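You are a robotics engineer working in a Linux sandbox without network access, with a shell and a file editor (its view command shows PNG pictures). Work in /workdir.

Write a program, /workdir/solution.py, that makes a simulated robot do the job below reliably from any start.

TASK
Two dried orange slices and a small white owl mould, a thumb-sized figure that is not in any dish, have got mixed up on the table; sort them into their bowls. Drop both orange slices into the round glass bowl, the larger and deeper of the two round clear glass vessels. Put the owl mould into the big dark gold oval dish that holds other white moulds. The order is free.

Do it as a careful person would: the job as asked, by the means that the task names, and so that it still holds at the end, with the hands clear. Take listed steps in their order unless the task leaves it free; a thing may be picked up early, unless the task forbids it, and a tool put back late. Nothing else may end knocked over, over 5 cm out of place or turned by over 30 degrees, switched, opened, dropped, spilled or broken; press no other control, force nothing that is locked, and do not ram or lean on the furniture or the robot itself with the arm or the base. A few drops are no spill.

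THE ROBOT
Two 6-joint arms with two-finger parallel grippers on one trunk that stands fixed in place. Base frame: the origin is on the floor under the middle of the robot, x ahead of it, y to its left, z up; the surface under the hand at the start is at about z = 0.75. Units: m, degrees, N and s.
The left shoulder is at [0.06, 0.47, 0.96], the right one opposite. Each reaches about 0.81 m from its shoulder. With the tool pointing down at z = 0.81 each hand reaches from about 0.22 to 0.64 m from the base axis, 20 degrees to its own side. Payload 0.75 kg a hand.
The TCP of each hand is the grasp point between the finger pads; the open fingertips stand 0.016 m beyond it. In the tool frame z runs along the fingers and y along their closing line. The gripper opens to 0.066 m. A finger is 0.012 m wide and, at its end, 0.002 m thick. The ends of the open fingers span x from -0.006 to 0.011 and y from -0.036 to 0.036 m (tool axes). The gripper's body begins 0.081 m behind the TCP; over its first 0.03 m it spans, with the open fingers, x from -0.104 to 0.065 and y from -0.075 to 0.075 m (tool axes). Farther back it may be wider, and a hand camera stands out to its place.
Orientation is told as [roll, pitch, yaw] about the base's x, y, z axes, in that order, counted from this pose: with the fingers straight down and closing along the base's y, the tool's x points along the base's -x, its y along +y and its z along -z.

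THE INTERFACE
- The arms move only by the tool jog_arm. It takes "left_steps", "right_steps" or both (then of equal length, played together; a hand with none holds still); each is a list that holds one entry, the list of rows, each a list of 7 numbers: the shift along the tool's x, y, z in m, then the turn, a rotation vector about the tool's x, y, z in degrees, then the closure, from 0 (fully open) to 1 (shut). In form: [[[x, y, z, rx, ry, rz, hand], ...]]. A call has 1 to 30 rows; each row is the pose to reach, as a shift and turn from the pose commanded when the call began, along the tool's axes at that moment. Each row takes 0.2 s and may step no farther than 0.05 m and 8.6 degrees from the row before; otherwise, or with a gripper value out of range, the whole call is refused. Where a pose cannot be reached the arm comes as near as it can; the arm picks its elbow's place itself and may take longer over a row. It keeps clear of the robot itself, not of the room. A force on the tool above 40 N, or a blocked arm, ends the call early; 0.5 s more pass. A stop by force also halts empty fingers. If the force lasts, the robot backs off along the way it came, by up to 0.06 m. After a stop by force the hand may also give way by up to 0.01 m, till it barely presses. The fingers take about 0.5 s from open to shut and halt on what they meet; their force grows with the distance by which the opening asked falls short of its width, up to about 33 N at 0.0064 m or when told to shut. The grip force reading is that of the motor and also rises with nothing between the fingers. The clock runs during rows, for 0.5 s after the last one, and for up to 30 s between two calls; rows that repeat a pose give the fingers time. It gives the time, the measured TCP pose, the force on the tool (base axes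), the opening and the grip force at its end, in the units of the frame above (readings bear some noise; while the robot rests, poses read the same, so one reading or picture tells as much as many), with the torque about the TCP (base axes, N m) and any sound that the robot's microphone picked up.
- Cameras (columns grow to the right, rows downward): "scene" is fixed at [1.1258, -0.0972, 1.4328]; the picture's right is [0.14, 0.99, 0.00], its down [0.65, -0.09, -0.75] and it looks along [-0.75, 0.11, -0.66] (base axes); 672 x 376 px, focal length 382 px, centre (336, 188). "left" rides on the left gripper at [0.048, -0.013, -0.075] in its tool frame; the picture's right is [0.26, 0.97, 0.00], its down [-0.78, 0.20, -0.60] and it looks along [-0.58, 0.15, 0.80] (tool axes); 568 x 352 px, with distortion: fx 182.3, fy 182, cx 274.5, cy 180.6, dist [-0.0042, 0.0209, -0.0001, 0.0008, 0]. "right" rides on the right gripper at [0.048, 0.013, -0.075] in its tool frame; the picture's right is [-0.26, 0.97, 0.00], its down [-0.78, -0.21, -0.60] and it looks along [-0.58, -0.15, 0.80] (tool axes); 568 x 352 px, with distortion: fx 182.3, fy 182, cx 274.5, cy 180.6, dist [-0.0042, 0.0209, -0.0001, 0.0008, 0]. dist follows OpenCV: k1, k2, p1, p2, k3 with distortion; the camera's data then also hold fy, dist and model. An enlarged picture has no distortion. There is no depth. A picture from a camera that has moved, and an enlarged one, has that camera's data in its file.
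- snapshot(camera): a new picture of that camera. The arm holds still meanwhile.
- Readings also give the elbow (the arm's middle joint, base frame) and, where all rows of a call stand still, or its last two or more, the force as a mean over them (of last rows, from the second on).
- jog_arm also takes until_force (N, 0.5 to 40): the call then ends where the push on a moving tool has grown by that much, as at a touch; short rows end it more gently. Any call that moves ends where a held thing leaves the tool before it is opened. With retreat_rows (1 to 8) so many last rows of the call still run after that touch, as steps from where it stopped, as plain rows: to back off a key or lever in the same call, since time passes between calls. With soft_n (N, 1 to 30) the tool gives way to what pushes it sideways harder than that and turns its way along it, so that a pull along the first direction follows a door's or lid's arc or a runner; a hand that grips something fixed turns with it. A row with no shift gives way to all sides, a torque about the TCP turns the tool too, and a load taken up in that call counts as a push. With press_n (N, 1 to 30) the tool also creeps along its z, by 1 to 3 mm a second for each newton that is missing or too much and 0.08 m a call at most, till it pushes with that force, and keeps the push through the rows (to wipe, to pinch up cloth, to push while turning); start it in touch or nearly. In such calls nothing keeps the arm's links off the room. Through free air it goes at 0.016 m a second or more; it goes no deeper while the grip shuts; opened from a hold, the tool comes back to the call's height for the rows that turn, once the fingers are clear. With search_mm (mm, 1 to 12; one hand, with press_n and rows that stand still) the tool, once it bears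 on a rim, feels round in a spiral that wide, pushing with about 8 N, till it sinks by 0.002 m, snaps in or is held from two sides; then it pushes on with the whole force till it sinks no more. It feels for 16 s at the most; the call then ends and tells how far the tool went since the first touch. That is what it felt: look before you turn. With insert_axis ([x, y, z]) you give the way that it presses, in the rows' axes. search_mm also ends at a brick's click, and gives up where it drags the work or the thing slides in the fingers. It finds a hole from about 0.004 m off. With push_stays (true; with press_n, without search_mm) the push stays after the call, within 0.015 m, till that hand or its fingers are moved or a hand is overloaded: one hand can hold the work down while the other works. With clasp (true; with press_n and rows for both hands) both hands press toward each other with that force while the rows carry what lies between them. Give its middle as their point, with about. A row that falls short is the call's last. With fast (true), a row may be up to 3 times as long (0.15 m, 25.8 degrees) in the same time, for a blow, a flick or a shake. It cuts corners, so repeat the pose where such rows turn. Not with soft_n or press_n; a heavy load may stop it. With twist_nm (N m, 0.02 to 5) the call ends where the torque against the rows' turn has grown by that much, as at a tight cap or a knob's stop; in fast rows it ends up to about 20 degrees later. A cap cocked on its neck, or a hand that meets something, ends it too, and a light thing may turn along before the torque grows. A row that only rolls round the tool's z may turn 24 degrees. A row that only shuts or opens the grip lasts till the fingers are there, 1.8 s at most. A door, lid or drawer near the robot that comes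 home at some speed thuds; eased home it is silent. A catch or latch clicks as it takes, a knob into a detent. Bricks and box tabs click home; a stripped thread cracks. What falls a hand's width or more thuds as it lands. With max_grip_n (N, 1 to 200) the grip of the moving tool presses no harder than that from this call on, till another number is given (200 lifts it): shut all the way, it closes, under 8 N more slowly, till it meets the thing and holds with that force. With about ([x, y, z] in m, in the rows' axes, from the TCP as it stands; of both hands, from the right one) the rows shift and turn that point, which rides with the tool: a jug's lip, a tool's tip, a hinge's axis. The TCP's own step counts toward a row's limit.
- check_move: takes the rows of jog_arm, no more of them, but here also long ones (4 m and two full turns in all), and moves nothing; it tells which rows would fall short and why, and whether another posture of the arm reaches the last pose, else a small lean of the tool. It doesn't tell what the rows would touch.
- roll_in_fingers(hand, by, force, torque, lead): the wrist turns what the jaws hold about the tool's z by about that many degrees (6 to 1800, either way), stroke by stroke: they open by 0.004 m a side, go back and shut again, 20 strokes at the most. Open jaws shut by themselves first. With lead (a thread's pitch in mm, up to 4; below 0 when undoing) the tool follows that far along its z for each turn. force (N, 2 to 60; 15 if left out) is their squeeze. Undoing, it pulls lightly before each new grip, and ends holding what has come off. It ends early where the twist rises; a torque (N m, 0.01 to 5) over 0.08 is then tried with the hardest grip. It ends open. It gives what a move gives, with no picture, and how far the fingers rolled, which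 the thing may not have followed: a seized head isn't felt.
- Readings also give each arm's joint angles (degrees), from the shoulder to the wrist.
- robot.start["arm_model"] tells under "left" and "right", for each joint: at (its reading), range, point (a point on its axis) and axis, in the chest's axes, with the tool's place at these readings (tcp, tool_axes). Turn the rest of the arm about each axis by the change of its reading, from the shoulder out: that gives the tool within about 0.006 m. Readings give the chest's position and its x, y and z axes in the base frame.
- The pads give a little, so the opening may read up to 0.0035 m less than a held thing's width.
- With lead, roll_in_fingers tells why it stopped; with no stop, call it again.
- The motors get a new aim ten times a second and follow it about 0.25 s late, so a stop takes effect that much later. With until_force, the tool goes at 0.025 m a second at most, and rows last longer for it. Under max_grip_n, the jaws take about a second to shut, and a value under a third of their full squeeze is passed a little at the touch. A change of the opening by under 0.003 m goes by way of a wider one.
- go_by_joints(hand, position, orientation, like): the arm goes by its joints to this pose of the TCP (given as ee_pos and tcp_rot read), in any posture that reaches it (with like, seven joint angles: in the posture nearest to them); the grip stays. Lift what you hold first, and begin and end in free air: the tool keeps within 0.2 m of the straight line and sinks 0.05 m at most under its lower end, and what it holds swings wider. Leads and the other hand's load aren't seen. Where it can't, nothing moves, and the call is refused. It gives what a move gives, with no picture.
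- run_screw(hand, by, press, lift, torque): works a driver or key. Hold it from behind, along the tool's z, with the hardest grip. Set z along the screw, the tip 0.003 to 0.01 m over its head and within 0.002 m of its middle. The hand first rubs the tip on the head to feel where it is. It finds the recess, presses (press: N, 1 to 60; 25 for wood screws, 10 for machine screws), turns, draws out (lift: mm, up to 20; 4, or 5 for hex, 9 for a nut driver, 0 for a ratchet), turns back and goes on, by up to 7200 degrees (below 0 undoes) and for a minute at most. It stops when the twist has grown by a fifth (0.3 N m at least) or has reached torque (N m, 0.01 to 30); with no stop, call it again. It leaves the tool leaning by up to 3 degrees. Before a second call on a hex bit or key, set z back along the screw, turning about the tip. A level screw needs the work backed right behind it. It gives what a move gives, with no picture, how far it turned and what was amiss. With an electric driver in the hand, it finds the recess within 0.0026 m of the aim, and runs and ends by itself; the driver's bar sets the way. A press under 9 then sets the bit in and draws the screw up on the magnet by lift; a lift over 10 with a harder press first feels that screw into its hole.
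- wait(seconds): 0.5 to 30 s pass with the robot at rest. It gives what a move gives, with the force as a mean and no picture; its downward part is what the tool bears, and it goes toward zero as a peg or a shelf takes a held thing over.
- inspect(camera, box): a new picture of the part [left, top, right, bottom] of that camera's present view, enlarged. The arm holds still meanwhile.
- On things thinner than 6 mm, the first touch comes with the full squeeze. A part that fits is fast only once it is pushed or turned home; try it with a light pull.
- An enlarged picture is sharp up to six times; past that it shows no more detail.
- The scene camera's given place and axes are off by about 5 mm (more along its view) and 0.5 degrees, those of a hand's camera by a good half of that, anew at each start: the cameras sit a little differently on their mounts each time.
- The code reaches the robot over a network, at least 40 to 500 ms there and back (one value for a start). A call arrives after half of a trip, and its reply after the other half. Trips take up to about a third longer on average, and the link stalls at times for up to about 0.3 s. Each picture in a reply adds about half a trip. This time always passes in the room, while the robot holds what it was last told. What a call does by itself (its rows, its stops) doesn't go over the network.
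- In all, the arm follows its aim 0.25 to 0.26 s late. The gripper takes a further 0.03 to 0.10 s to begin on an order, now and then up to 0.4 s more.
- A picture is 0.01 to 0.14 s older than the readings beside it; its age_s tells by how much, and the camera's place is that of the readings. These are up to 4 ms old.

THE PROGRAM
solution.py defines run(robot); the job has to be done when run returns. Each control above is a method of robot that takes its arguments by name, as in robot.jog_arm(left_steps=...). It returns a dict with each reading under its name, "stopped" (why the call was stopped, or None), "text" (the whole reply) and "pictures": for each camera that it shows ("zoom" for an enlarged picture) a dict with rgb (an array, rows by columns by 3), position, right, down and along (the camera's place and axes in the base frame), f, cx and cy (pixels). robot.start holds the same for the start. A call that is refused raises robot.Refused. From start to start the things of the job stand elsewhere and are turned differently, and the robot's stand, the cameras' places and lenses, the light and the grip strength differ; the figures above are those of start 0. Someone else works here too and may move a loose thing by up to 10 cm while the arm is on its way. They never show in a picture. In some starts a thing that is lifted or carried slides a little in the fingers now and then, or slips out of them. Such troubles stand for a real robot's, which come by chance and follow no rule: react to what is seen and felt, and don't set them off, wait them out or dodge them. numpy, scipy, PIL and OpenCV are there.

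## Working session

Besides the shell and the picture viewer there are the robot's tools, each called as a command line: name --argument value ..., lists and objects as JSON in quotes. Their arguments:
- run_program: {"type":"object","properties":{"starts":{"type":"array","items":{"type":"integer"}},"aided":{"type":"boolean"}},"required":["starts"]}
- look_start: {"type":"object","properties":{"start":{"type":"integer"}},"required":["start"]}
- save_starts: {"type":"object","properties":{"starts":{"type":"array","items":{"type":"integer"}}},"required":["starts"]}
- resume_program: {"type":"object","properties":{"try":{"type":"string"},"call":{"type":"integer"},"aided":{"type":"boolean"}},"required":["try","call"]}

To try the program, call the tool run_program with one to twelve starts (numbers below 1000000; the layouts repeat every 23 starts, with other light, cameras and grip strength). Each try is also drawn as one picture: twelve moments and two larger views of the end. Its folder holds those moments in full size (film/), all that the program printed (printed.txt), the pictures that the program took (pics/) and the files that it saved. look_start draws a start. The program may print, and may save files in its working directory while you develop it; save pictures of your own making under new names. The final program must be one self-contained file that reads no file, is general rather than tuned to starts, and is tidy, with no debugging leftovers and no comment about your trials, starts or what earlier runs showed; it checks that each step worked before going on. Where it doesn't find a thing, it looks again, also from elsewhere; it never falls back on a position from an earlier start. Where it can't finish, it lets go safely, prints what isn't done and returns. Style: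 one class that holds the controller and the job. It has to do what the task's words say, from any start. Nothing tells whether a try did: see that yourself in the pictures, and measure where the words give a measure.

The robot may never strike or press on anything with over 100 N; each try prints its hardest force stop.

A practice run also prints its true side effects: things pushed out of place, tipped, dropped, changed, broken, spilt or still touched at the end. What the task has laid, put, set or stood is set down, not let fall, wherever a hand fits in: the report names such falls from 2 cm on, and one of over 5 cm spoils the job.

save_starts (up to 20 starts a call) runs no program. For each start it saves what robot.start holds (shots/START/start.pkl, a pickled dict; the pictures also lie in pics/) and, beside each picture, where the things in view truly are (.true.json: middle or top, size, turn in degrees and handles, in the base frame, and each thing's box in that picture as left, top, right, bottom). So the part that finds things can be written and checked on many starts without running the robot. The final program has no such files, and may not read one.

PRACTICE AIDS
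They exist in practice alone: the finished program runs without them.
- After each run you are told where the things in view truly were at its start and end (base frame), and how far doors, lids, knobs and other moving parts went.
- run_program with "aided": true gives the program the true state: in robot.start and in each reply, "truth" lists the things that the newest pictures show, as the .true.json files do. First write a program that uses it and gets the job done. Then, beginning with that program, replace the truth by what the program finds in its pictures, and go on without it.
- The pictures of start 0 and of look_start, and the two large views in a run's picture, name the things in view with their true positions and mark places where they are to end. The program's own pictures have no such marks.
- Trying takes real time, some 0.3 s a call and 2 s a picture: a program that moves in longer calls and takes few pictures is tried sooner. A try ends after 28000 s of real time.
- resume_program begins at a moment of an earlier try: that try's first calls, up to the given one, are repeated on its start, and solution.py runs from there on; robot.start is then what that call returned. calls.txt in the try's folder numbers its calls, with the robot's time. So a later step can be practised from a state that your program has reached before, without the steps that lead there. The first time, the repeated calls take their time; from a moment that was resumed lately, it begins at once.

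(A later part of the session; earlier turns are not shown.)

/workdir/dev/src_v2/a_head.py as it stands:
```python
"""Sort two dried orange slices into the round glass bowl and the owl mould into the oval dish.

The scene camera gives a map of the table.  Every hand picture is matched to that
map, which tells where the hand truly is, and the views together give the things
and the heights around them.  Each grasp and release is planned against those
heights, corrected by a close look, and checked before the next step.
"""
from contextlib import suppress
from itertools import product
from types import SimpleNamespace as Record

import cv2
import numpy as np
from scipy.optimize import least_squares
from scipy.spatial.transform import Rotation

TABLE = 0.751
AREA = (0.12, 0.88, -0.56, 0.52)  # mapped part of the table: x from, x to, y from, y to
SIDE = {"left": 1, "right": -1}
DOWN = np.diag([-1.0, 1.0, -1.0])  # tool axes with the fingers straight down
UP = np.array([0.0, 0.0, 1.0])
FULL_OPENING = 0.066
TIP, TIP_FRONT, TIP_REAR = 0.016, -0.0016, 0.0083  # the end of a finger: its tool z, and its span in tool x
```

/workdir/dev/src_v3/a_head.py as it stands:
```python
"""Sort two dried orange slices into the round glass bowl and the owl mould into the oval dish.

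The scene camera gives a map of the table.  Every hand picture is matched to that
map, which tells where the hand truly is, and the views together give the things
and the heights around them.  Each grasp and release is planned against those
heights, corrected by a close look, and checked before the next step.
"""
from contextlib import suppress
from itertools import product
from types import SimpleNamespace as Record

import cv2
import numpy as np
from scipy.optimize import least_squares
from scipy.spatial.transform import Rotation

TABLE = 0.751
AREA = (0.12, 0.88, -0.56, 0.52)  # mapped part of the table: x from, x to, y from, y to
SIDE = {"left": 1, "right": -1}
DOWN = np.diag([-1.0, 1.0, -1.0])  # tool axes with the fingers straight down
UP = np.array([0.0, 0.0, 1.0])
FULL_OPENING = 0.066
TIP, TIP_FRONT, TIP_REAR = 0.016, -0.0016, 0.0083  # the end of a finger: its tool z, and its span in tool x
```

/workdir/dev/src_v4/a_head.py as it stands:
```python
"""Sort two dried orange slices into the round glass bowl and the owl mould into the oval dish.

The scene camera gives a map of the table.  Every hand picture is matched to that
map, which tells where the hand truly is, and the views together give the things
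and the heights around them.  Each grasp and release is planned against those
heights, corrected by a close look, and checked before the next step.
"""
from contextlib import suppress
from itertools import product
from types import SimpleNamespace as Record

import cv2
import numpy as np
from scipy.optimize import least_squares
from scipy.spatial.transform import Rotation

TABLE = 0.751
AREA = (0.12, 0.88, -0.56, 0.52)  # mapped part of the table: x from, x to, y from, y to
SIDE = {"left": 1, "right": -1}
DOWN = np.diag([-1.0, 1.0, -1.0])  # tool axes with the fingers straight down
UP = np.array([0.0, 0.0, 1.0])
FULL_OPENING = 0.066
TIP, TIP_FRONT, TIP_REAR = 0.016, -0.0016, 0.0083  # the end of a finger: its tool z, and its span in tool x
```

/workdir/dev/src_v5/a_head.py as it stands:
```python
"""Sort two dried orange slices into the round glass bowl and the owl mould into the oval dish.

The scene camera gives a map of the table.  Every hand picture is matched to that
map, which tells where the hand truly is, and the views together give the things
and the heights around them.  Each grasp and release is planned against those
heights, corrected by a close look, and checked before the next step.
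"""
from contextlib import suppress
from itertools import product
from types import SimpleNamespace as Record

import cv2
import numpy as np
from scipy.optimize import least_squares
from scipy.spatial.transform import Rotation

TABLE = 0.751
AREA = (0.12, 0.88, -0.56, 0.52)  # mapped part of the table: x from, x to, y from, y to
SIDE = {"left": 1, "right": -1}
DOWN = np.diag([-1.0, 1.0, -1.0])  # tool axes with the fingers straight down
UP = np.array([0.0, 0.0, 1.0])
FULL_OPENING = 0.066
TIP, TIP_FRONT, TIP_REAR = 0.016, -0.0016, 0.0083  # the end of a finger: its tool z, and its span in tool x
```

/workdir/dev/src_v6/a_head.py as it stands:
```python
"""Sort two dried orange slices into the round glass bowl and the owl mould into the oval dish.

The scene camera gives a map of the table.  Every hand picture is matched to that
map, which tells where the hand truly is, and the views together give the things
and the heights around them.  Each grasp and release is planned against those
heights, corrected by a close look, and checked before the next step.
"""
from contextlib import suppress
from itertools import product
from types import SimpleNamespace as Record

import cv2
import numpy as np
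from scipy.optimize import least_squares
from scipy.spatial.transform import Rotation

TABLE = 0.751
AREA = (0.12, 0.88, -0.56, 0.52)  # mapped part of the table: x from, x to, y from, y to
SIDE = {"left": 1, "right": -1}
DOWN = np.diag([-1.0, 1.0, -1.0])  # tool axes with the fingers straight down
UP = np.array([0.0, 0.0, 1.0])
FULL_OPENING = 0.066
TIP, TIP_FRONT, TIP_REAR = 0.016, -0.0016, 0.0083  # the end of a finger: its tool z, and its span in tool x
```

```bash
cd /workdir; grep -v "sink\|  view " runs/026_start66/dev_log.txt | cut -c1-330 | sed -n 28,200p
```

```text
[ 48   95.4]   spot dish(614,135 y81 s1.76)  dish(614,135 y81 s1.69) dish(599,93 y56 s0.83) dish(564,182 y181 s0.71)
[ 49   97.2]   settle [605.4 184.  815.7] miss[-0.8 -2.   0.5] rot[-0.2 -0.   0. ] F[ 4.6 -1.8  5.5] w28.6
[ 49   97.2]   hold w28.6 f16.1
[ 65  116.0]   touch [605.4 184.  777.7] miss[ 2.1 -0.9  4.1] rot[-0.2 -0.5  0.2] F[-6.1  1.6  9.1] w28.5
[ 66  118.6]   grip 0.0425 w42.2 f0.0
[ 68  126.3]  travel left [ 140.  250. 1060.] miss[1.8 4.1 6.8] rot[-1.7 -0.9  0.2] F[ 2.  -1.2 -7.9] w42.2 cpu0.1
[ 75  127.2] STOCK {'owl': 0, 'slice': 2} large_slice(340,104 y0 s1.65) small_slice(248,-176 y0 s1.61) | candle(612,-104 y0 s1.59) dish(614,135 y81 s1.76) bowl(408,-222 y0 s1.89) cup(442,87 y0 s1.63) bottle(466,150 y0 s1.40) square_glass(409,-1 y-2 s2.26) tealight_glass(453,-337 y0 s2.40)
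[ 75  127.2] PLAN large_slice(340,104 y0 s1.65) right  pos[340.7 103.9 768.8] lean18 gap16 cost2.1 head56 -> pos[ 410.2 -219.6  843. ] lean0 gap22 cost0.3 head35 cpu0.1
[ 76  135.8]  travel left [ 270.  520. 1080.] miss[-0.6  0.1  2.5] rot[-0.1 -0.6 -0.3] F[-8.4 -3.1 -6.6] w42.2 cpu0.0
[ 78  141.2]  travel right [316.7  67.9 901.9] miss[-0.8  1.2 -2.1] rot[-0.2  0.1 -0.3] F[-10.2 -22.6  -2.9] w49.9 cpu0.0
[ 79  141.2]   spot large_slice(340,104 y0 s1.65)  large_slice(340,104 y0 s1.62)
[ 80  143.7]  travel right [340.7 103.9 813.8] miss[ 0.2 -1.4 -0.5] rot[ 0.   0.1 -0.2] F[-12.8 -26.9   1.2] w49.9 cpu0.0
[ 81  143.7]   spot large_slice(340,104 y0 s1.65)  large_slice(340,104 y0 s1.64)
[ 84  147.9]   settle [340.2 103.9 784.8] miss[ 0.7 -0.4 -3.7] rot[ 0.1  0.1 -0. ] F[13.5 31.4 -6.5] w49.9
[ 85  147.9]   spot large_slice(340,104 y0 s1.65)  large_slice(340,104 y0 s1.65)
[ 86  149.4]   settle [340.7 103.9 774.8] miss[-0.4  0.2  1.3] rot[-0.1  0.  -0.3] F[ 0.3 -1.   3.5] w49.9
[ 95  159.8]   touch [340.7 103.9 768.8] miss[-1.3  0.8 -0.2] rot[-0.  -0.1 -0. ] F[1.8 2.9 5.7] w49.9
[ 96  162.5]   grip 0.028 w35.1 f3.8
[ 96  162.5]   hold w35.1 f3.8
[ 97  164.3]   hold w35.2 f3.5
[ 97  164.3]   CARRY [337. 101. 853.] [373. -59. 855.] [ 410. -220.  923.] [ 410. -220.  923.]
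[ 98  168.0]   !! glide RuntimeError('the right arm was stopped: stopped in row 15 (right hand): the held thing left the tool; the commanded pose is now the measured one') [0.0422, 0.03]
[ 98  168.0]   !! travel RuntimeError('the right arm was stopped: stopped in row 15 (right hand): the held thing left the tool; the commanded pose is now the measured one') [0.0422, 0.03]
[ 98  168.0]   !! drop_into_bowl RuntimeError('the right arm was stopped: stopped in row 15 (right hand): the held thing left the tool; the commanded pose is now the measured one') [0.0422, 0.03]
[100  171.3]   grip 0.0422 w41.9 f0.0
[102  178.2]  travel left [ 140.  250. 1060.] miss[ 0.6 -1.3  1.7] rot[-0.3 -0.6 -0.2] F[-2.4  9.7 -5.9] w42.2 cpu0.0
[104  182.8]  travel right [ 140. -250. 1060.] miss[-0.  -0.9  1.9] rot[ 1.3 -0.7  0.4] F[ 4.8 10.7  4.7] w41.9 cpu0.0
[111  183.6] SURVEY
[112  189.3]  travel left [ 408.9  193.5 1050. ] miss[ 1.1 -1.   1.5] rot[ 0.  -0.   0.1] F[-13.3  10.4  -8.2] w42.2 cpu0.1
[114  192.8]  travel left [ 242.4   16.2 1050. ] miss[-1.2  0.  -0.4] rot[0.2 0.  0.1] F[-5.  16.9 -8.1] w42.2 cpu0.0
[116  195.9]  travel left [ 223.7  195.9 1050. ] miss[-2.  -0.6  2. ] rot[-0.7 -0.4 -0. ] F[  5.1 -12.2   4. ] w42.2 cpu0.0
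[118  199.8]  travel left [ 140.  250. 1060.] miss[ 0.2 -0.1  2.8] rot[-0.7 -0.1 -0. ] F[  5.2 -10.    4. ] w42.2 cpu0.1
[120  204.2]  travel right [ 408.9 -193.5 1050. ] miss[0.2 0.3 1. ] rot[-0.1 -0.1 -0. ] F[-13.8 -10.8  -8.9] w41.9 cpu0.0
[122  207.6]  travel right [ 242.4  -16.2 1050. ] miss[ 0.3  1.7 -0.8] rot[0.  0.1 0.3] F[ -5.7 -18.8  -8.4] w41.9 cpu0.0
[124  210.8]  travel right [ 223.7 -195.9 1050. ] miss[2.2 0.9 4. ] rot[ 0.7 -0.3 -0.1] F[ 5.4 12.7  3.9] w41.9 cpu0.0
[126  214.7]  travel right [ 140. -250. 1060.] miss[-1.8 -2.6  0.6] rot[ 0.4 -0.1  0.4] F[4.2 9.5 3.8] w41.9 cpu0.0
[127  215.5] STOCK {'owl': 0, 'slice': 2} small_slice(249,-176 y0 s1.84) upturned_large_slice(443,-62 y0 s1.07) | candle(612,-104 y0 s1.59) dish(614,135 y81 s1.76) bowl(409,-222 y0 s1.89) cup(440,87 y0 s1.63) bottle(467,150 y0 s1.40) square_glass(409,-0 y-2 s2.26) tealight_glass(453,-338 y0 s2.40)
[127  215.5] PLAN small_slice(249,-176 y0 s1.84) right  pos[ 251.6 -171.9  767. ] lean-10 gap12 cost1.6 head49 -> pos[ 411.7 -220.6  843. ] lean0 gap22 cost0.3 head35 cpu0.1
[128  227.5]  travel right [ 267.4 -153.4  904.9] miss[ 1.9  2.1 -0.3] rot[ 0.5 -0.5 -0.3] F[ -7.8 -10.9  -0.5] w50.1 cpu0.0
[129  227.5]   spot small_slice(248,-176 y0 s1.84)  small_slice(248,-176 y0 s1.55)
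[130  230.1]  travel right [ 251.1 -172.4  812. ] miss[-1.1 -1.1  0.7] rot[-0.2  0.1  0.3] F[2.7 3.  5.9] w50.1 cpu0.0
[131  230.1]   unseen small_slice(248,-176 y0 s1.84) large_slice(249,-173 y0 s0.37)
[131  230.1]   unseen small_slice(248,-176 y0 s1.84) large_slice(249,-173 y0 s0.37)
[131  230.1]   spot small_slice(297,-100 y0 s1.84) MOVED small_slice(297,-100 y0 s1.48) upturned_small_slice(184,-217 y0 s0.54) large_slice(240,-143 y0 s0.50)
[132  233.0] PLAN small_slice(297,-100 y0 s1.84) right  pos[299.3 -98.1 767. ] lean0 gap22 cost0.3 head35 -> pos[ 411.7 -220.6  843. ] lean0 gap22 cost0.3 head35 cpu0.2
[133  235.4]  travel right [299.3 -98.1 907. ] miss[ 0.2 -2.7 -2.5] rot[-0.4  0.2  0.4] F[ -9.5 -13.4  -1.8] w50.1 cpu0.0
[134  235.4]   spot small_slice(297,-99 y0 s1.84)  small_slice(297,-99 y0 s1.54)
[135  238.1]  travel right [299.3 -97.6 812. ] miss[ 0.6 -0.3  0.4] rot[-0.1  0.3 -0.1] F[2.8 3.7 5.3] w50.1 cpu0.0
[136  238.1]   spot small_slice(297,-99 y0 s1.84)  small_slice(297,-99 y0 s1.59)
[137  240.0]   settle [299.3 -97.6 783. ] miss[-1.2 -0.2 -1.4] rot[ 0.3 -0.3  0.3] F[3.1 3.5 5.6] w50.1
[138  240.0]   spot small_slice(297,-99 y0 s1.84)  small_slice(297,-99 y0 s1.59)
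[143  246.1]   settle [299.3 -97.6 773. ] miss[-0.1 -1.8 -0.4] rot[-0.3  0.1 -0.2] F[ 5.2  7.4 -5.9] w50.1
[152  256.6]   touch [299.3 -97.6 767. ] miss[ 0.7  0.3 -0.6] rot[ 0.1 -0.3  0.2] F[-2.3 -3.2  7.9] w50.2
[153  259.8]   grip 0.028 w31.3 f4.3
[153  259.8]   hold w31.3 f4.3
[154  261.6]   hold w31.3 f4.2
[154  261.6]   CARRY [300. -97. 806.] [ 322. -138.  806.] [ 322. -138.  827.] [ 341. -172.  857.] [ 412. -221.  923.] [ 412. -221.  923.]
[155  266.1]   hold w31.3 f3.7
[155  266.1]  travel right [ 411.7 -220.6  923. ] miss[-1.1  0.9  0.5] rot[ 0.1 -0.1  0.3] F[-2.2 -0.7 -8.7] w31.3 cpu0.1
[156  266.1]   spot bowl(413,-229 y0 s1.89) MOVED bowl(413,-229 y0 s1.76)
[156  266.1]   CARRY [ 411. -220.  923.] [ 413. -223.  923.] [ 415. -227.  923.] [ 415. -227.  923.]
[157  268.2]   hold w31.3 f4.0
[157  268.2]  travel right [ 415.3 -227.1  923. ] miss[-0.6 -0.2 -0. ] rot[-0.1  0.1 -0.1] F[14.8 11.3  0. ] w31.3 cpu0.0
[158  268.2]   spot bowl(413,-228 y0 s1.89)  bowl(413,-228 y0 s1.72)
[159  270.4]   settle [ 415.3 -226.6  874. ] miss[ 0.7 -0.   3.5] rot[ 0.2 -0.1 -0.2] F[3.1 2.8 6.1] w31.3
[160  270.4]   spot bowl(413,-228 y0 s1.89)  bowl(413,-228 y0 s1.80)
[161  272.2]   settle [ 415.3 -225.6  856.4] miss[ 0.  -0.3 -1.7] rot[-0.1 -0.  -0.1] F[4.2 1.7 6.1] w31.3
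[162  273.5]   settle [ 415.3 -225.6  842.4] miss[0.  0.2 0.7] rot[ 0.  -0.1  0. ] F[3.5 2.  6. ] w31.3
[162  273.5]   hold w31.3 f3.3
[163  275.1]   grip 0.0453 w45.2 f0.1
[165  277.5]   DROPPED small_slice(412,-230 y0 s1.43)
[166  281.6]  travel right [ 140. -250. 1060.] miss[-2.3 -2.8  5.2] rot[1. 0. 0.] F[ 1.2 -0.5 -9. ] w45.2 cpu0.0
[173  282.4] SURVEY
[174  291.2]  travel left [ 463.5  205.4 1050. ] miss[-1.  -0.1  0.1] rot[ 0.2 -0.1  0.1] F[-15.4   9.9  -8.5] w42.2 cpu0.1
[176  294.7]  travel left [ 298.1   33.2 1050. ] miss[-0.7 -2.1  0.4] rot[ 0.1  0.2 -0.1] F[-7.2 16.4 -8.1] w42.2 cpu0.0
[178  297.6]  travel left [ 303.7  195.9 1050. ] miss[ 0.9 -1.2  2.1] rot[-0.3 -0.3  0. ] F[  8.8 -11.7   3.4] w42.2 cpu0.0
[180  301.4]  travel left [ 140.  250. 1060.] miss[-1.9  2.1  2.2] rot[-0.8 -0.1 -0. ] F[  4.7 -10.    4.8] w42.2 cpu0.1
[182  306.1]  travel right [ 463.5 -205.4 1050. ] miss[ 1.2 -2.1 -0.1] rot[-0.2 -0.  -0.3] F[-15.9 -10.3  -8.2] w45.2 cpu0.0
[184  309.5]  travel right [ 298.1  -33.2 1050. ] miss[-0.8  0.9  0.8] rot[-0.1  0.1 -0.2] F[ -8.2 -18.5  -9.2] w45.2 cpu0.0
[186  312.2]  travel right [ 303.7 -195.9 1050. ] miss[-1.8 -0.5  1.6] rot[ 0.6 -0.1  0.1] F[6.8 9.4 1.5] w45.2 cpu0.0
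[188  316.2]  travel right [ 140. -250. 1060.] miss[2.3 1.4 3.2] rot[ 0.7 -0.2 -0.1] F[ 4.8 11.   4.9] w45.2 cpu0.0
[189  317.0] STOCK {'owl': 0, 'slice': 1} upturned_large_slice(447,-64 y0 s1.05) | candle(612,-104 y0 s1.59) dish(614,135 y81 s1.76) bowl(413,-224 y0 s1.89) cup(442,85 y0 s1.63) bottle(468,148 y0 s1.40) square_glass(411,-3 y-2 s2.26) tealight_glass(453,-338 y0 s2.40)
[189  317.0] PLAN upturned_large_slice(447,-64 y0 s1.05) right  pos[446.  -62.3 767.8] lean6 gap16 cost2.2 head114 -> pos[ 415.3 -222.6  843. ] lean0 gap22 cost0.3 head35 cpu0.1
[190  333.0]  travel right [451.9 -75.7 907. ] miss[ 1.9 -1.1 -1.8] rot[-0.1  0.1  0. ] F[-20.2 -18.2  -3.9] w50.1 cpu0.0
[191  333.0]   spot upturned_large_slice(446,-62 y0 s1.05)  upturned_large_slice(446,-62 y0 s1.02)
[192  335.7]  travel right [445.  -60.3 812.8] miss[-1.6 -0.2 -0.3] rot[-0.2 -0.3  0.2] F[2.5 1.9 4.5] w50.1 cpu0.0
[193  335.7]   spot upturned_large_slice(447,-62 y0 s1.05)  upturned_large_slice(447,-62 y0 s1.02)
[195  338.8]   settle [445.5 -60.3 783.8] miss[ 1.3 -1.1 -1.5] rot[0.  0.2 0.1] F[-16.6 -15.9   3.5] w50.1
[196  338.8]   spot upturned_large_slice(447,-62 y0 s1.05)  upturned_large_slice(447,-62 y0 s1.01)
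[201  344.9]   settle [445.5 -59.8 773.8] miss[ 0.2  0.1 -0.1] rot[ 0.1  0.1 -0.2] F[11.  12.1 -5. ] w50.1
[212  357.6]   !! touch_down RuntimeError('something is in the way under the hand') [0.0422, 0.0505]
[215  366.2]  travel right [ 140. -250. 1060.] miss[-1.8 -1.2  6.4] rot[ 2.  -0.5  0.1] F[ 4.8 10.   4.2] w50.1 cpu0.0
[222  367.0] SURVEY
[223  373.0]  travel left [ 463.5  205.4 1050. ] miss[ 0.9  0.2 -0.1] rot[ 0.1 -0.3  0.1] F[-15.4  10.1  -8.9] w42.2 cpu0.1
[225  376.4]  travel left [ 298.1   33.2 1050. ] miss[-1.1 -1.  -0.7] rot[ 0.3  0.4 -0.1] F[-7.2 16.1 -7.8] w42.2 cpu0.0
[227  379.1]  travel left [ 303.7  195.9 1050. ] miss[-0.2 -1.6  0.8] rot[-0.4 -0.3  0.1] F[  8.8 -11.8   3.7] w42.2 cpu0.0
[229  383.0]  travel left [ 140.  250. 1060.] miss[-0.8  2.6  3.3] rot[-0.9 -0.2 -0.3] F[  4.6 -10.3   4.8] w42.2 cpu0.0
[231  387.6]  travel right [ 463.5 -205.4 1050. ] miss[ 1.  -1.1  0.2] rot[-0.1  0.1 -0.2] F[-16.5 -10.4  -8.7] w50.1 cpu0.0
[233  391.1]  travel right [ 298.1  -33.2 1050. ] miss[ 0.1  1.3 -0.5] rot[ 0.2  0.  -0.1] F[ -7.8 -18.6  -8.9] w50.1 cpu0.0
[235  393.9]  travel right [ 303.7 -195.9 1050. ] miss[-2.2 -0.5  1.3] rot[ 0.  -0.   0.2] F[ 9.5 12.7  3.6] w50.1 cpu0.0
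[237  397.8]  travel right [ 140. -250. 1060.] miss[-1.7  0.3  3.6] rot[ 0.6 -0.2  0.2] F[ 5.1 11.   5. ] w50.1 cpu0.0
[238  398.6] STOCK {'owl': 0, 'slice': 1} upturned_large_slice(446,-64 y0 s1.07) | candle(612,-104 y0 s1.59) dish(614,135 y81 s1.76) bowl(413,-224 y0 s1.89) cup(443,85 y0 s1.63) bottle(467,148 y0 s1.40) square_glass(411,-2 y-2 s2.26) tealight_glass(453,-337 y0 s2.40)
[238  398.6] PLAN upturned_large_slice(446,-64 y0 s1.07) right  pos[445.  -61.3 767.8] lean6 gap16 cost2.2 head114 -> pos[ 415.3 -222.1  843. ] lean0 gap22 cost0.3 head35 cpu0.1
[239  413.9]  travel right [450.9 -74.7 907. ] miss[ 0.5 -1.1 -2.9] rot[-0.2  0.1 -0.1] F[-16.  -14.7  -2.6] w50.1 cpu0.1
[240  413.9]   spot upturned_large_slice(445,-64 y0 s1.07)  upturned_large_slice(445,-64 y0 s1.02)
[241  416.5]  travel right [444.  -61.3 812.8] miss[ 0.1 -0.1 -0.4] rot[-0.4  0.  -0.1] F[4.  3.6 5.4] w50.1 cpu0.0
[242  416.5]   spot upturned_large_slice(446,-62 y0 s1.07)  upturned_large_slice(446,-62 y0 s1.03)
[245  420.7]   settle [444.5 -59.3 783.8] miss[ 0.  -1.4 -1.3] rot[-0.2  0.2 -0.2] F[-15.  -15.1   3.5] w50.1
[246  420.7]   spot upturned_large_slice(446,-62 y0 s1.07)  upturned_large_slice(446,-62 y0 s1.03)
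[247  422.2]   settle [445.  -59.3 773.8] miss[ 0.3 -1.1  0.1] rot[-0.  -0.2 -0.4] F[2.8 3.4 4.6] w50.1
[256  432.6]   !! touch_down RuntimeError('something is in the way under the hand') [0.0422, 0.0501]
[259  441.2]  travel right [ 140. -250. 1060.] miss[-1.3 -3.   6.8] rot[ 1.3 -0.3  0.2] F[4.6 9.2 3. ] w50.1 cpu0.1
[266  441.9] SURVEY
[267  448.0]  travel left [ 463.5  205.4 1050. ] miss[ 0.8  1.1 -0.6] rot[ 0.1 -0.2  0.1] F[-15.6   9.8  -8.6] w42.2 cpu0.0
[269  451.4]  travel left [ 298.1   33.2 1050. ] miss[-1.4 -0.4  0.6] rot[0.2 0.3 0. ] F[-6.8 15.8 -7.8] w42.2 cpu0.0
[271  454.3]  travel left [ 303.7  195.9 1050. ] miss[-1.9 -0.6 -0.2] rot[-0.6 -0.3 -0.1] F[  8.4 -11.9   3.1] w42.2 cpu0.0
[273  458.2]  travel left [ 140.  250. 1060.] miss[1.1 1.  5.4] rot[-0.6 -0.3 -0.2] F[  4.7 -10.1   4.4] w42.2 cpu0.0
[275  462.8]  travel right [ 463.5 -205.4 1050. ] miss[ 0.5  0.4 -0.9] rot[-0.2  0.2 -0.2] F[-14.1  -8.6  -7.3] w50.1 cpu0.1
[277  466.2]  travel right [ 298.1  -33.2 1050. ] miss[-2.1  0.1  1.6] rot[ 0.2 -0.1  0.2] F[ -7.8 -18.6  -9.1] w50.1 cpu0.0
[279  469.1]  travel right [ 303.7 -195.9 1050. ] miss[-2.9 -0.9  3. ] rot[ 0.1 -0.2  0.2] F[6.9 9.6 1.8] w50.1 cpu0.0
[281  473.0]  travel right [ 140. -250. 1060.] miss[-0.4  1.8  2.1] rot[ 0.9 -0.2 -0.2] F[ 5.  10.6  4.8] w50.1 cpu0.0
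[282  473.8] STOCK {'owl': 0, 'slice': 1} upturned_large_slice(447,-60 y0 s1.04) | candle(612,-104 y0 s1.59) dish(614,135 y81 s1.76) bowl(413,-224 y0 s1.89) cup(443,86 y0 s1.63) bottle(468,148 y0 s1.40) square_glass(411,-2 y-2 s2.26) tealight_glass(453,-338 y0 s2.40)
[282  473.8] PLAN upturned_large_slice(447,-60 y0 s1.04) right  pos[446.4 -58.7 768.4] lean12 gap16 cost2.4 head114 -> pos[ 415.8 -221.6  843. ] lean0 gap22 cost0.3 head35 cpu0.1
[283  488.6]  travel right [458.2 -85.3 905.3] miss[-1.  -0.4 -2.1] rot[-0.2  0.2  0.1] F[-19.6 -16.1  -3.5] w50.1 cpu0.0
[284  488.6]   spot upturned_large_slice(446,-62 y0 s1.04)  upturned_large_slice(446,-62 y0 s1.05)
[285  491.2]  travel right [445.4 -60.7 813.4] miss[0.2 1.8 0.3] rot[ 0.2 -0.3 -0.1] F[-15.7 -15.6   2.3] w50.1 cpu0.0
[286  491.2]   spot upturned_large_slice(446,-62 y0 s1.04)  upturned_large_slice(446,-62 y0 s1.04)
[289  495.5]   settle [445.4 -60.7 784.4] miss[ 1.3 -0.8 -1.8] rot[ 0.  -0.1 -0. ] F[18.3 17.6 -4.4] w50.1
[290  495.5]   spot upturned_large_slice(447,-58 y0 s1.04)  upturned_large_slice(447,-58 y0 s1.15)
[291  496.9]   settle [445.9 -57.2 774.4] miss[ 0.  -1.1 -0.7] rot[-0.1  0.  -0.2] F[-15.9 -15.7   5. ] w50.2
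[300  507.4]   touch [445.9 -57.2 768.4] miss[2.3 1.8 4.9] rot[ 0.4 -0.5 -0.1] F[ 7.1  5.7 13.2] w50.4
[301  508.6]   settle [445.9 -57.2 774.4] miss[ 0.4 -0.9 -0.7] rot[-0.4 -0.  -0. ] F[14.1 12.7 -6.1] w50.3
[310  519.1]   touch [445.9 -57.2 768.4] miss[0.4 2.4 5. ] rot[ 0.7 -0.2  0.1] F[-12.8 -13.   13.2] w50.4
[311  522.8]   grip 0.028 w28.9 f1.6
[311  522.8]   !! check_hold RuntimeError('the slice is not between the fingers') [0.0422, 0.0289]
[313  526.3]   grip 0.0429 w43.1 f0.0
[315  533.2]  travel right [ 140. -250. 1060.] miss[-1.4 -1.5  8.1] rot[ 2.  -0.6  0.1] F[ 5.  10.3  4.9] w43.1 cpu0.1
[322  534.0] SURVEY
[323  540.0]  travel left [ 463.5  205.4 1050. ] miss[ 1.3  0.4 -1. ] rot[ 0.3 -0.1  0.2] F[-15.2   9.6  -7.9] w42.2 cpu0.0
[325  543.6]  travel left [ 298.1   33.2 1050. ] miss[-1.5 -0.2  1.1] rot[-0.3  0.1  0.1] F[-7.5 17.4 -8.8] w42.2 cpu0.1
[327  546.2]  travel left [ 303.7  195.9 1050. ] miss[-0.5  1.2  2.8] rot[-0.2  0.  -0.1] F[  9.2 -11.5   3.6] w42.2 cpu0.0
[329  550.1]  travel left [ 140.  250. 1060.] miss[1.2 2.  1.5] rot[-0.6 -0.2 -0. ] F[  4.9 -10.2   4.9] w42.2 cpu0.1
[331  554.7]  travel right [ 463.5 -205.4 1050. ] miss[ 0.8 -1.5 -0.1] rot[-0.1 -0.1 -0. ] F[-16.6 -10.5  -9.1] w43.1 cpu0.1
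[333  558.2]  travel right [ 298.1  -33.2 1050. ] miss[0.8 1.6 0.9] rot[-0.  -0.1 -0.1] F[ -8.1 -18.3  -8.7] w43.1 cpu0.1
[335  560.9]  travel right [ 303.7 -195.9 1050. ] miss[-1.8 -0.6  2.6] rot[ 0.3 -0.2 -0.2] F[6.1 8.4 0.9] w43.1 cpu0.0
[337  564.8]  travel right [ 140. -250. 1060.] miss[-0.7 -0.3  2.7] rot[ 0.6 -0.3  0.2] F[ 4.7 11.   4.8] w43.1 cpu0.1
[338  565.6] STOCK {'owl': 0, 'slice': 1} upturned_large_slice(454,-48 y0 s1.05) | candle(612,-104 y0 s1.59) dish(614,135 y81 s1.76) bowl(417,-219 y0 s1.89) cup(444,90 y0 s1.63) bottle(471,154 y0 s1.40) square_glass(413,2 y-2 s2.26) tealight_glass(453,-338 y0 s2.40)
[338  565.6] PLAN upturned_large_slice(454,-48 y0 s1.05) right  pos[452.6 -46.4 768.4] lean12 gap16 cost2.5 head129 -> pos[ 419.2 -217.1  843. ] lean0 gap22 cost0.3 head35 cpu0.2
[339  585.6]  travel right [471.  -68.9 905.3] miss[ 0.1 -4.  -0.6] rot[-0.  -0.3 -0.1] F[-23.1 -19.1  -3.1] w50.0 cpu0.1
[340  585.6]   spot upturned_large_slice(453,-45 y0 s1.05)  upturned_large_slice(453,-45 y0 s1.00)
[341  590.3]  travel right [452.1 -43.9 813.4] miss[-1.2  1.9 -1.7] rot[-0.2  0.3  0.2] F[-19.4 -19.9   2.2] w50.0 cpu0.0
[342  590.3]   spot upturned_large_slice(452,-45 y0 s1.05)  upturned_large_slice(452,-45 y0 s0.98)
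[344  593.4]   settle [451.1 -43.9 784.4] miss[-1.2 -1.5 -2.5] rot[-0.   0.2  0.2] F[1.8 2.7 2.6] w50.0
[345  593.4]   spot upturned_large_slice(452,-44 y0 s1.05)  upturned_large_slice(452,-44 y0 s0.95)
[350  599.5]   settle [451.1 -42.9 774.4] miss[-0.7  0.6 -1.6] rot[ 0.3 -0.1  0.1] F[22.6 22.5 -3.8] w49.9
[358  608.8]   touch [451.1 -42.9 768.4] miss[0.6 1.3 4.3] rot[ 0.3 -0.1 -0.1] F[-17.6 -18.9  11.1] w50.0
[359  611.2]   grip 0.028 w37.2 f3.9
[359  611.2]   hold w37.2 f3.9
[360  613.7]   hold w32.1 f0.0
[360  613.7]   CARRY [448. -42. 858.] [ 477. -137.  858.] [ 419. -217.  923.] [ 419. -217.  923.]
[362  621.2]   !! check_hold RuntimeError('the slice is not between the fingers') [0.0422, 0.0269]
[362  621.2]   !! travel RuntimeError('the slice is not between the fingers') [0.0422, 0.0269]
[362  621.2]   !! drop_into_bowl RuntimeError('the slice is not between the fingers') [0.0422, 0.0269]
[364  624.7]   grip 0.0409 w41.1 f0.1
[366  630.9]  travel right [ 140. -250. 1060.] miss[-0.9 -2.4  4.2] rot[ 1.1 -0.2 -0.4] F[ 4.9 10.7  4.8] w41.1 cpu0.1
[373  631.7] SURVEY
[374  638.1]  travel left [ 463.5  205.4 1050. ] miss[-0.2  1.8 -0.4] rot[ 0.3 -0.1  0.2] F[-15.3   9.3  -7.8] w42.2 cpu0.1
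[376  641.6]  travel left [ 298.1   33.2 1050. ] miss[-1.5 -2.3 -0.4] rot[-0.   0.1  0.1] F[-7.6 17.8 -9. ] w42.2 cpu0.1
[378  644.5]  travel left [ 303.7  195.9 1050. ] miss[-0.8 -0.6  2. ] rot[-0.5 -0.2 -0.2] F[  8.9 -11.7   3.4] w42.2 cpu0.0
[380  648.4]  travel left [ 140.  250. 1060.] miss[-0.2  0.6  2.7] rot[-0.6 -0.2 -0. ] F[ 4.4 -9.8  4.5] w42.2 cpu0.0
[382  653.0]  travel right [ 463.5 -205.4 1050. ] miss[ 2.   0.1 -0.9] rot[-0.  -0.2  0.1] F[-16.3 -10.8  -9.2] w41.1 cpu0.1
[384  656.5]  travel right [ 298.1  -33.2 1050. ] miss[-1.4  0.1  1.6] rot[ 0.   0.3 -0.2] F[ -8.  -18.9  -9.5] w41.1 cpu0.1
[386  659.2]  travel right [ 303.7 -195.9 1050. ] miss[-0.2  0.8  2.8] rot[ 0.3 -0.1  0. ] F[ 9.3 12.6  3.8] w41.1 cpu0.0
```

View /workdir/runs/026_start66/film.png

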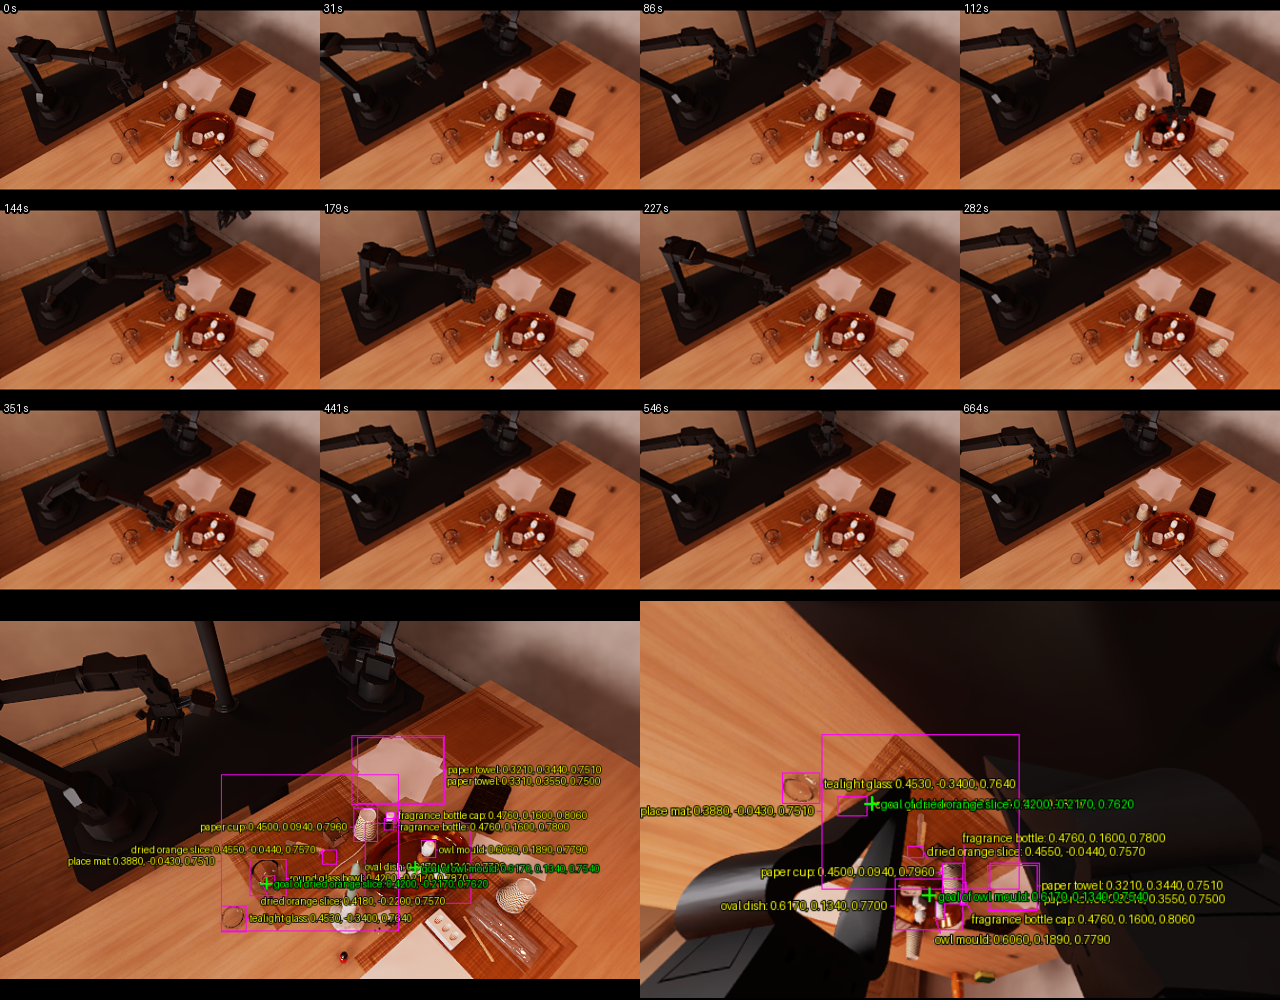

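```bash
cd /workdir; tail -22 runs/026_start66/dev_log.txt | cut -c1-330; cat runs/026_start66/printed.txt; grep -n "  view " runs/026_start66/dev_log.txt | awk '{print $1,$2,$3,$4,$5,$6,$7}' | tr '\n' ';' | cut -c1-3000; cat dev/crop.py; cat dev/tail.py | head -120
```

```text
[362  621.2]   !! check_hold RuntimeError('the slice is not between the fingers') [0.0422, 0.0269]
[362  621.2]   !! travel RuntimeError('the slice is not between the fingers') [0.0422, 0.0269]
[362  621.2]   !! drop_into_bowl RuntimeError('the slice is not between the fingers') [0.0422, 0.0269]
[364  624.7]   grip 0.0409 w41.1 f0.1
[366  630.9]  travel right [ 140. -250. 1060.] miss[-0.9 -2.4  4.2] rot[ 1.1 -0.2 -0.4] F[ 4.9 10.7  4.8] w41.1 cpu0.1
[373  631.7] SURVEY
[374  638.1]  travel left [ 463.5  205.4 1050. ] miss[-0.2  1.8 -0.4] rot[ 0.3 -0.1  0.2] F[-15.3   9.3  -7.8] w42.2 cpu0.1
[376  641.6]  travel left [ 298.1   33.2 1050. ] miss[-1.5 -2.3 -0.4] rot[-0.   0.1  0.1] F[-7.6 17.8 -9. ] w42.2 cpu0.1
[378  644.5]  travel left [ 303.7  195.9 1050. ] miss[-0.8 -0.6  2. ] rot[-0.5 -0.2 -0.2] F[  8.9 -11.7   3.4] w42.2 cpu0.0
[380  648.4]  travel left [ 140.  250. 1060.] miss[-0.2  0.6  2.7] rot[-0.6 -0.2 -0. ] F[ 4.4 -9.8  4.5] w42.2 cpu0.0
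[382  653.0]  travel right [ 463.5 -205.4 1050. ] miss[ 2.   0.1 -0.9] rot[-0.  -0.2  0.1] F[-16.3 -10.8  -9.2] w41.1 cpu0.1
[384  656.5]  travel right [ 298.1  -33.2 1050. ] miss[-1.4  0.1  1.6] rot[ 0.   0.3 -0.2] F[ -8.  -18.9  -9.5] w41.1 cpu0.1
[386  659.2]  travel right [ 303.7 -195.9 1050. ] miss[-0.2  0.8  2.8] rot[ 0.3 -0.1  0. ] F[ 9.3 12.6  3.8] w41.1 cpu0.0
[388  663.1]  travel right [ 140. -250. 1060.] miss[ 0.5 -1.2  1.2] rot[ 0.5 -0.3  0.2] F[ 4.8 11.1  4.5] w41.1 cpu0.0
[389  663.9]   view 73 left n 51 err [ 4.7 -3.1 -3.7] [0.7 2.3 0.2] cpu0.4
[389  663.9]   view 74 left n 88 err [ 2.   3.7 -1.8] [0.4 1.1 0.4] cpu0.4
[389  663.9]   view 75 left n 193 err [ 0.8  0.7 -2.9] [0.3 1.3 0.3] cpu0.4
[389  663.9]   view 76 right n 149 err [-2.5  2.4 -2. ] [ 2.4  1.2 -0.4] cpu0.4
[389  663.9]   view 77 right n 131 err [-4.9 -1.2 -4. ] [ 1.7  1.8 -0.5] cpu0.4
[389  663.9]   view 78 right n 160 err [-2.6  2.4 -2.1] [ 2.   2.  -0.7] cpu0.4
[389  663.9] STOCK {'owl': 0, 'slice': 0} | candle(612,-104 y0 s1.60) dish(614,135 y81 s1.76) bowl(420,-216 y0 s1.89) cup(448,93 y0 s1.63) bottle(474,158 y0 s1.40) square_glass(416,5 y-2 s2.26) tealight_glass(453,-337 y0 s2.40)
[389  663.9] END
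Looking again: the right arm was stopped: stopped in row 15 (right hand): the held thing left the tool; the commanded pose is now the measured one
Looking again: something is in the way under the hand
Looking again: something is in the way under the hand
Looking again: the slice is not between the fingers
Looking again: the slice is not between the fingers
12:[ 32 35.6] view 2 left n;13:[ 32 35.6] view 3 left n;14:[ 32 35.6] view 4 left n;15:[ 32 35.6] view 5 right n;16:[ 32 35.6] view 6 right n;17:[ 32 35.6] view 7 right n;21:[ 34 74.1] view 8 left n;24:[ 36 76.8] view 9 left n;27:[ 38 78.5] view 10 left n;63:[ 79 141.2] view 13 right n;66:[ 81 143.7] view 14 right n;69:[ 85 147.9] view 15 right n;101:[127 215.5] view 17 left n 113;102:[127 215.5] view 18 left n 145;103:[127 215.5] view 19 left n 178;104:[127 215.5] view 20 right n 120;105:[127 215.5] view 21 right n 135;106:[127 215.5] view 22 right n 155;110:[129 227.5] view 23 right n 108;113:[131 230.1] view 24 right n 132;119:[134 235.4] view 25 right n 120;122:[136 238.1] view 26 right n 128;125:[138 240.0] view 27 right n 112;144:[156 266.1] view 28 right n 0;149:[158 268.2] view 29 right n 0;152:[160 270.4] view 30 right n 0;158:[165 277.5] view 31 right n 0;170:[189 317.0] view 33 left n 58;171:[189 317.0] view 34 left n 81;172:[189 317.0] view 35 left n 183;173:[189 317.0] view 36 right n 143;174:[189 317.0] view 37 right n 124;175:[189 317.0] view 38 right n 162;179:[191 333.0] view 39 right n 117;182:[193 335.7] view 40 right n 111;185:[196 338.8] view 41 right n 82;210:[238 398.6] view 43 left n 52;211:[238 398.6] view 44 left n 92;212:[238 398.6] view 45 left n 188;213:[238 398.6] view 46 right n 144;214:[238 398.6] view 47 right n 124;215:[238 398.6] view 48 right n 162;219:[240 413.9] view 49 right n 91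;222:[242 416.5] view 50 right n 130;225:[246 420.7] view 51 right n 84;248:[282 473.8] view 53 left n 51;249:[282 473.8] view 54 left n 74;250:[282 473.8] view 55 left n 190;251:[282 473.8] view 56 right n 145;252:[282 473.8] view 57 right n 125;253:[282 473.8] view 58 right n 167;257:[284 488.6] view 59 right n 110;260:[286 491.2] view 60 right n 126;263:[290 495.5] view 61 right n 75;300:[338 565.6] view 63 left n 52;301:[338 565.6] view 64 left n 87;302:[338 565.6] view 65 left n 191;303:[338 565.6] view 66 right n 154;304:[338 565.6] view 67 right n 128;305:[338 565.6] view 68 right n 162;309:[340 585.6] view 69 right n 118;312:[342 590.3] view 70 right n 109;315:[345 593.4] view 71 right n 56;345:[389 663.9] view 73 left n 51;346:[389 663.9] view 74 left n 88;347:[389 663.9] view 75 left n 193;348:[389 663.9] view 76 right n 149;349:[389 663.9] view 77 right n 131;350:[389 663.9] view 78 right n 160;
import sys,pickle,cv2,numpy as np
sys.path.insert(0,'/workdir/dev')
exec(open('/workdir/src/a_head.py').read()+open('/workdir/src/b_geo.py').read())
from mont import mont
V=pickle.load(open(f'/workdir/runs/{sys.argv[1]}/views.pkl','rb'))
p=np.array([float(sys.argv[2]),float(sys.argv[3]),0.775]); ims=[]
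for i in map(int,sys.argv[4:]):
    v=V[i]['view']; c=project(v,p); r=0.06*v.lens[0,0]/((p-v.pos)@v.rot[:,2]); s=160/r
    im=cv2.warpAffine(v.rgb[:,:,::-1].copy(),np.array([[s,0,160-s*c[0]],[0,s,160-s*c[1]]]),(320,320),flags=cv2.INTER_CUBIC)
    cv2.putText(im,str(i),(5,20),0,0.7,(0,255,0),2); ims.append(im)
cv2.imwrite('/workdir/dev/a.png',mont(ims,min(4,len(ims))))


# ================================================================ development logging
import pickle as _pk, time as _tm, traceback as _tb
np.set_printoptions(precision=1, suppress=True, linewidth=200)
_LOG = open("dev_log.txt", "w"); _VIEWS = []; _CALLS = [0]; _ME = []


def _p(*a):
    t = _ME[0].state["time_s"] if _ME else 0
    print(f"[{_CALLS[0]:3d} {t:6.1f}]", *a, file=_LOG, flush=True)


def _mm(x):
    return np.asarray(x) * 1000


class _Rob:
    def __init__(self, robot):
        self._r = robot; self.start = robot.start; self.Refused = robot.Refused

    def __getattr__(self, name):
        f = getattr(self._r, name)

        def g(**k):
            _CALLS[0] += 1
            return f(**k)
        return g


def _wrap(name, before=None, after=None):
    old = getattr(Sorter, name)

    def new(self, *a, **k):
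        if before: before(self, *a, **k)
        t = _tm.process_time()
        try:
            r = old(self, *a, **k)
        except Exception as e:
            _p("  !!", name, repr(e), [s.opening(h) for s in _ME for h in SIDE]); raise
        if after: after(self, r, _tm.process_time() - t, *a, **k)
        return r
    setattr(Sorter, name, new)


def _th(t):
    return f"{t.name.replace(' ','_')}({t.xy[0]*1000:.0f},{t.xy[1]*1000:.0f} y{np.degrees(t.yaw):.0f} s{t.score:.2f})"


def _st(s):
    return f"pos{_mm(s.pos)} lean{s.lean} gap{s.gap*1000:.0f} cost{s.cost:.1f} head{np.degrees(np.arctan2(-s.rot[1,0],-s.rot[0,0])):.0f}" if np.isfinite(s.cost) else "none"


def _miss(self, hand, pos, rot):
    p, r = self.pose(hand)
    return f"miss{_mm(p - pos)} rot{np.degrees(turn_vector(r @ rot.T))} F{np.array(self.state.get(hand + '_mean force', self.state[hand + '_ft_force']))} w{self.opening(hand)*1000:.1f}"


def _keep(self, r, dt, hand, view, tcp, doubt):
    e = self.arms[hand].error
    _VIEWS.append(dict(call=_CALLS[0], hand=hand, view=r, pose=self.pose(hand), opening=self.opening(hand)))
    _p("  view", len(_VIEWS) - 1, hand, "n", len(getattr(r, "rays", [])), "err", _mm(e[:3]), np.degrees(e[3:]), f"cpu{dt:.1f}")


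_wrap("place_view", after=_keep)
_wrap("look_scene", after=lambda s, r, dt, *a: _VIEWS.append(dict(call=_CALLS[0], hand="scene", view=r)))
_wrap("take_stock", after=lambda s, r, dt, *a, **k: _p("STOCK", s.wanted, *map(_th, s.loose), "|", *map(_th, s.known.values())))
_wrap("plan", after=lambda s, r, dt, t: _p("PLAN", _th(t), r.hand, "relay" * r.relay, _st(r.grasp), "->", _st(r.end), f"cpu{dt:.1f}"))
_wrap("has_moved", after=lambda s, r, dt, t, *a, **k: _p("  spot", _th(t), "MOVED" * bool(r), _LAST[0]))
_LAST = [None]; _fa = find_any


def find_any(*a):
    r = _fa(*a); _LAST[0] = " ".join(_th(t) for t in r[:3]); return r


_wrap("survey", before=lambda s, *a: _p("SURVEY"))
_wrap("find_again", after=lambda s, r, dt, t, *a: r or _p("  unseen", _th(t), _LAST[0]))
_wrap("owl_is_in_dish", after=lambda s, r, dt, *a: r or _p("  owl not in dish"))
_wrap("locate_camera", after=lambda s, r, dt, h: _p("  CAMERA", h, None if s.arms[h].camera is None else _mm(s.arms[h].camera) - [48, -13 * SIDE[h], -75]))
_wrap("drop_into_bowl", after=lambda s, r, dt, h: _p("  DROPPED", _LAST[0]))
_wrap("glide", before=lambda s, h, poses, *a, **k: s.arms[h].load and len(poses) > 2 and _p("  CARRY", *[_mm(p).round() for p, _ in poses]), after=lambda s, r, dt, h, poses, *a, **k: "may_touch" in k and _p("    sink", _miss(s, h, *poses[-1])))
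_wrap("settle", after=lambda s, r, dt, h, p, rot, *a: _p("  settle", _mm(p), _miss(s, h, p, rot)))
_wrap("travel", after=lambda s, r, dt, h, p, rot: _p(" travel", h, _mm(p), _miss(s, h, p, rot), f"cpu{dt:.1f}"))
_wrap("touch_down", after=lambda s, r, dt, h, p, rot, *a, **k: _p("  touch", _mm(p), _miss(s, h, p, rot)))
_wrap("grip", after=lambda s, r, dt, h, o, *a, **k: _p("  grip", o, f"w{s.opening(h)*1000:.1f} f{s.state[h+'_gripper_force']}"))
_wrap("check_hold", after=lambda s, r, dt, h: _p(f"  hold w{s.opening(h)*1000:.1f} f{s.state[h+'_gripper_force']}"))


def run(robot):
    sorter = Sorter(_Rob(robot)); _ME.append(sorter)
    try:
        sorter.run()
    except Exception:
        _p(_tb.format_exc()); print(_tb.format_exc()[-400:])
    _p("END")
    _pk.dump(_VIEWS, open("views.pkl", "wb"))
```

```bash
cd /workdir; python3 dev/crop.py 026_start66 0.447 -0.058 16 17 20 39 40 41 61 69 71 72 73 76
```

```text
(no output)
```

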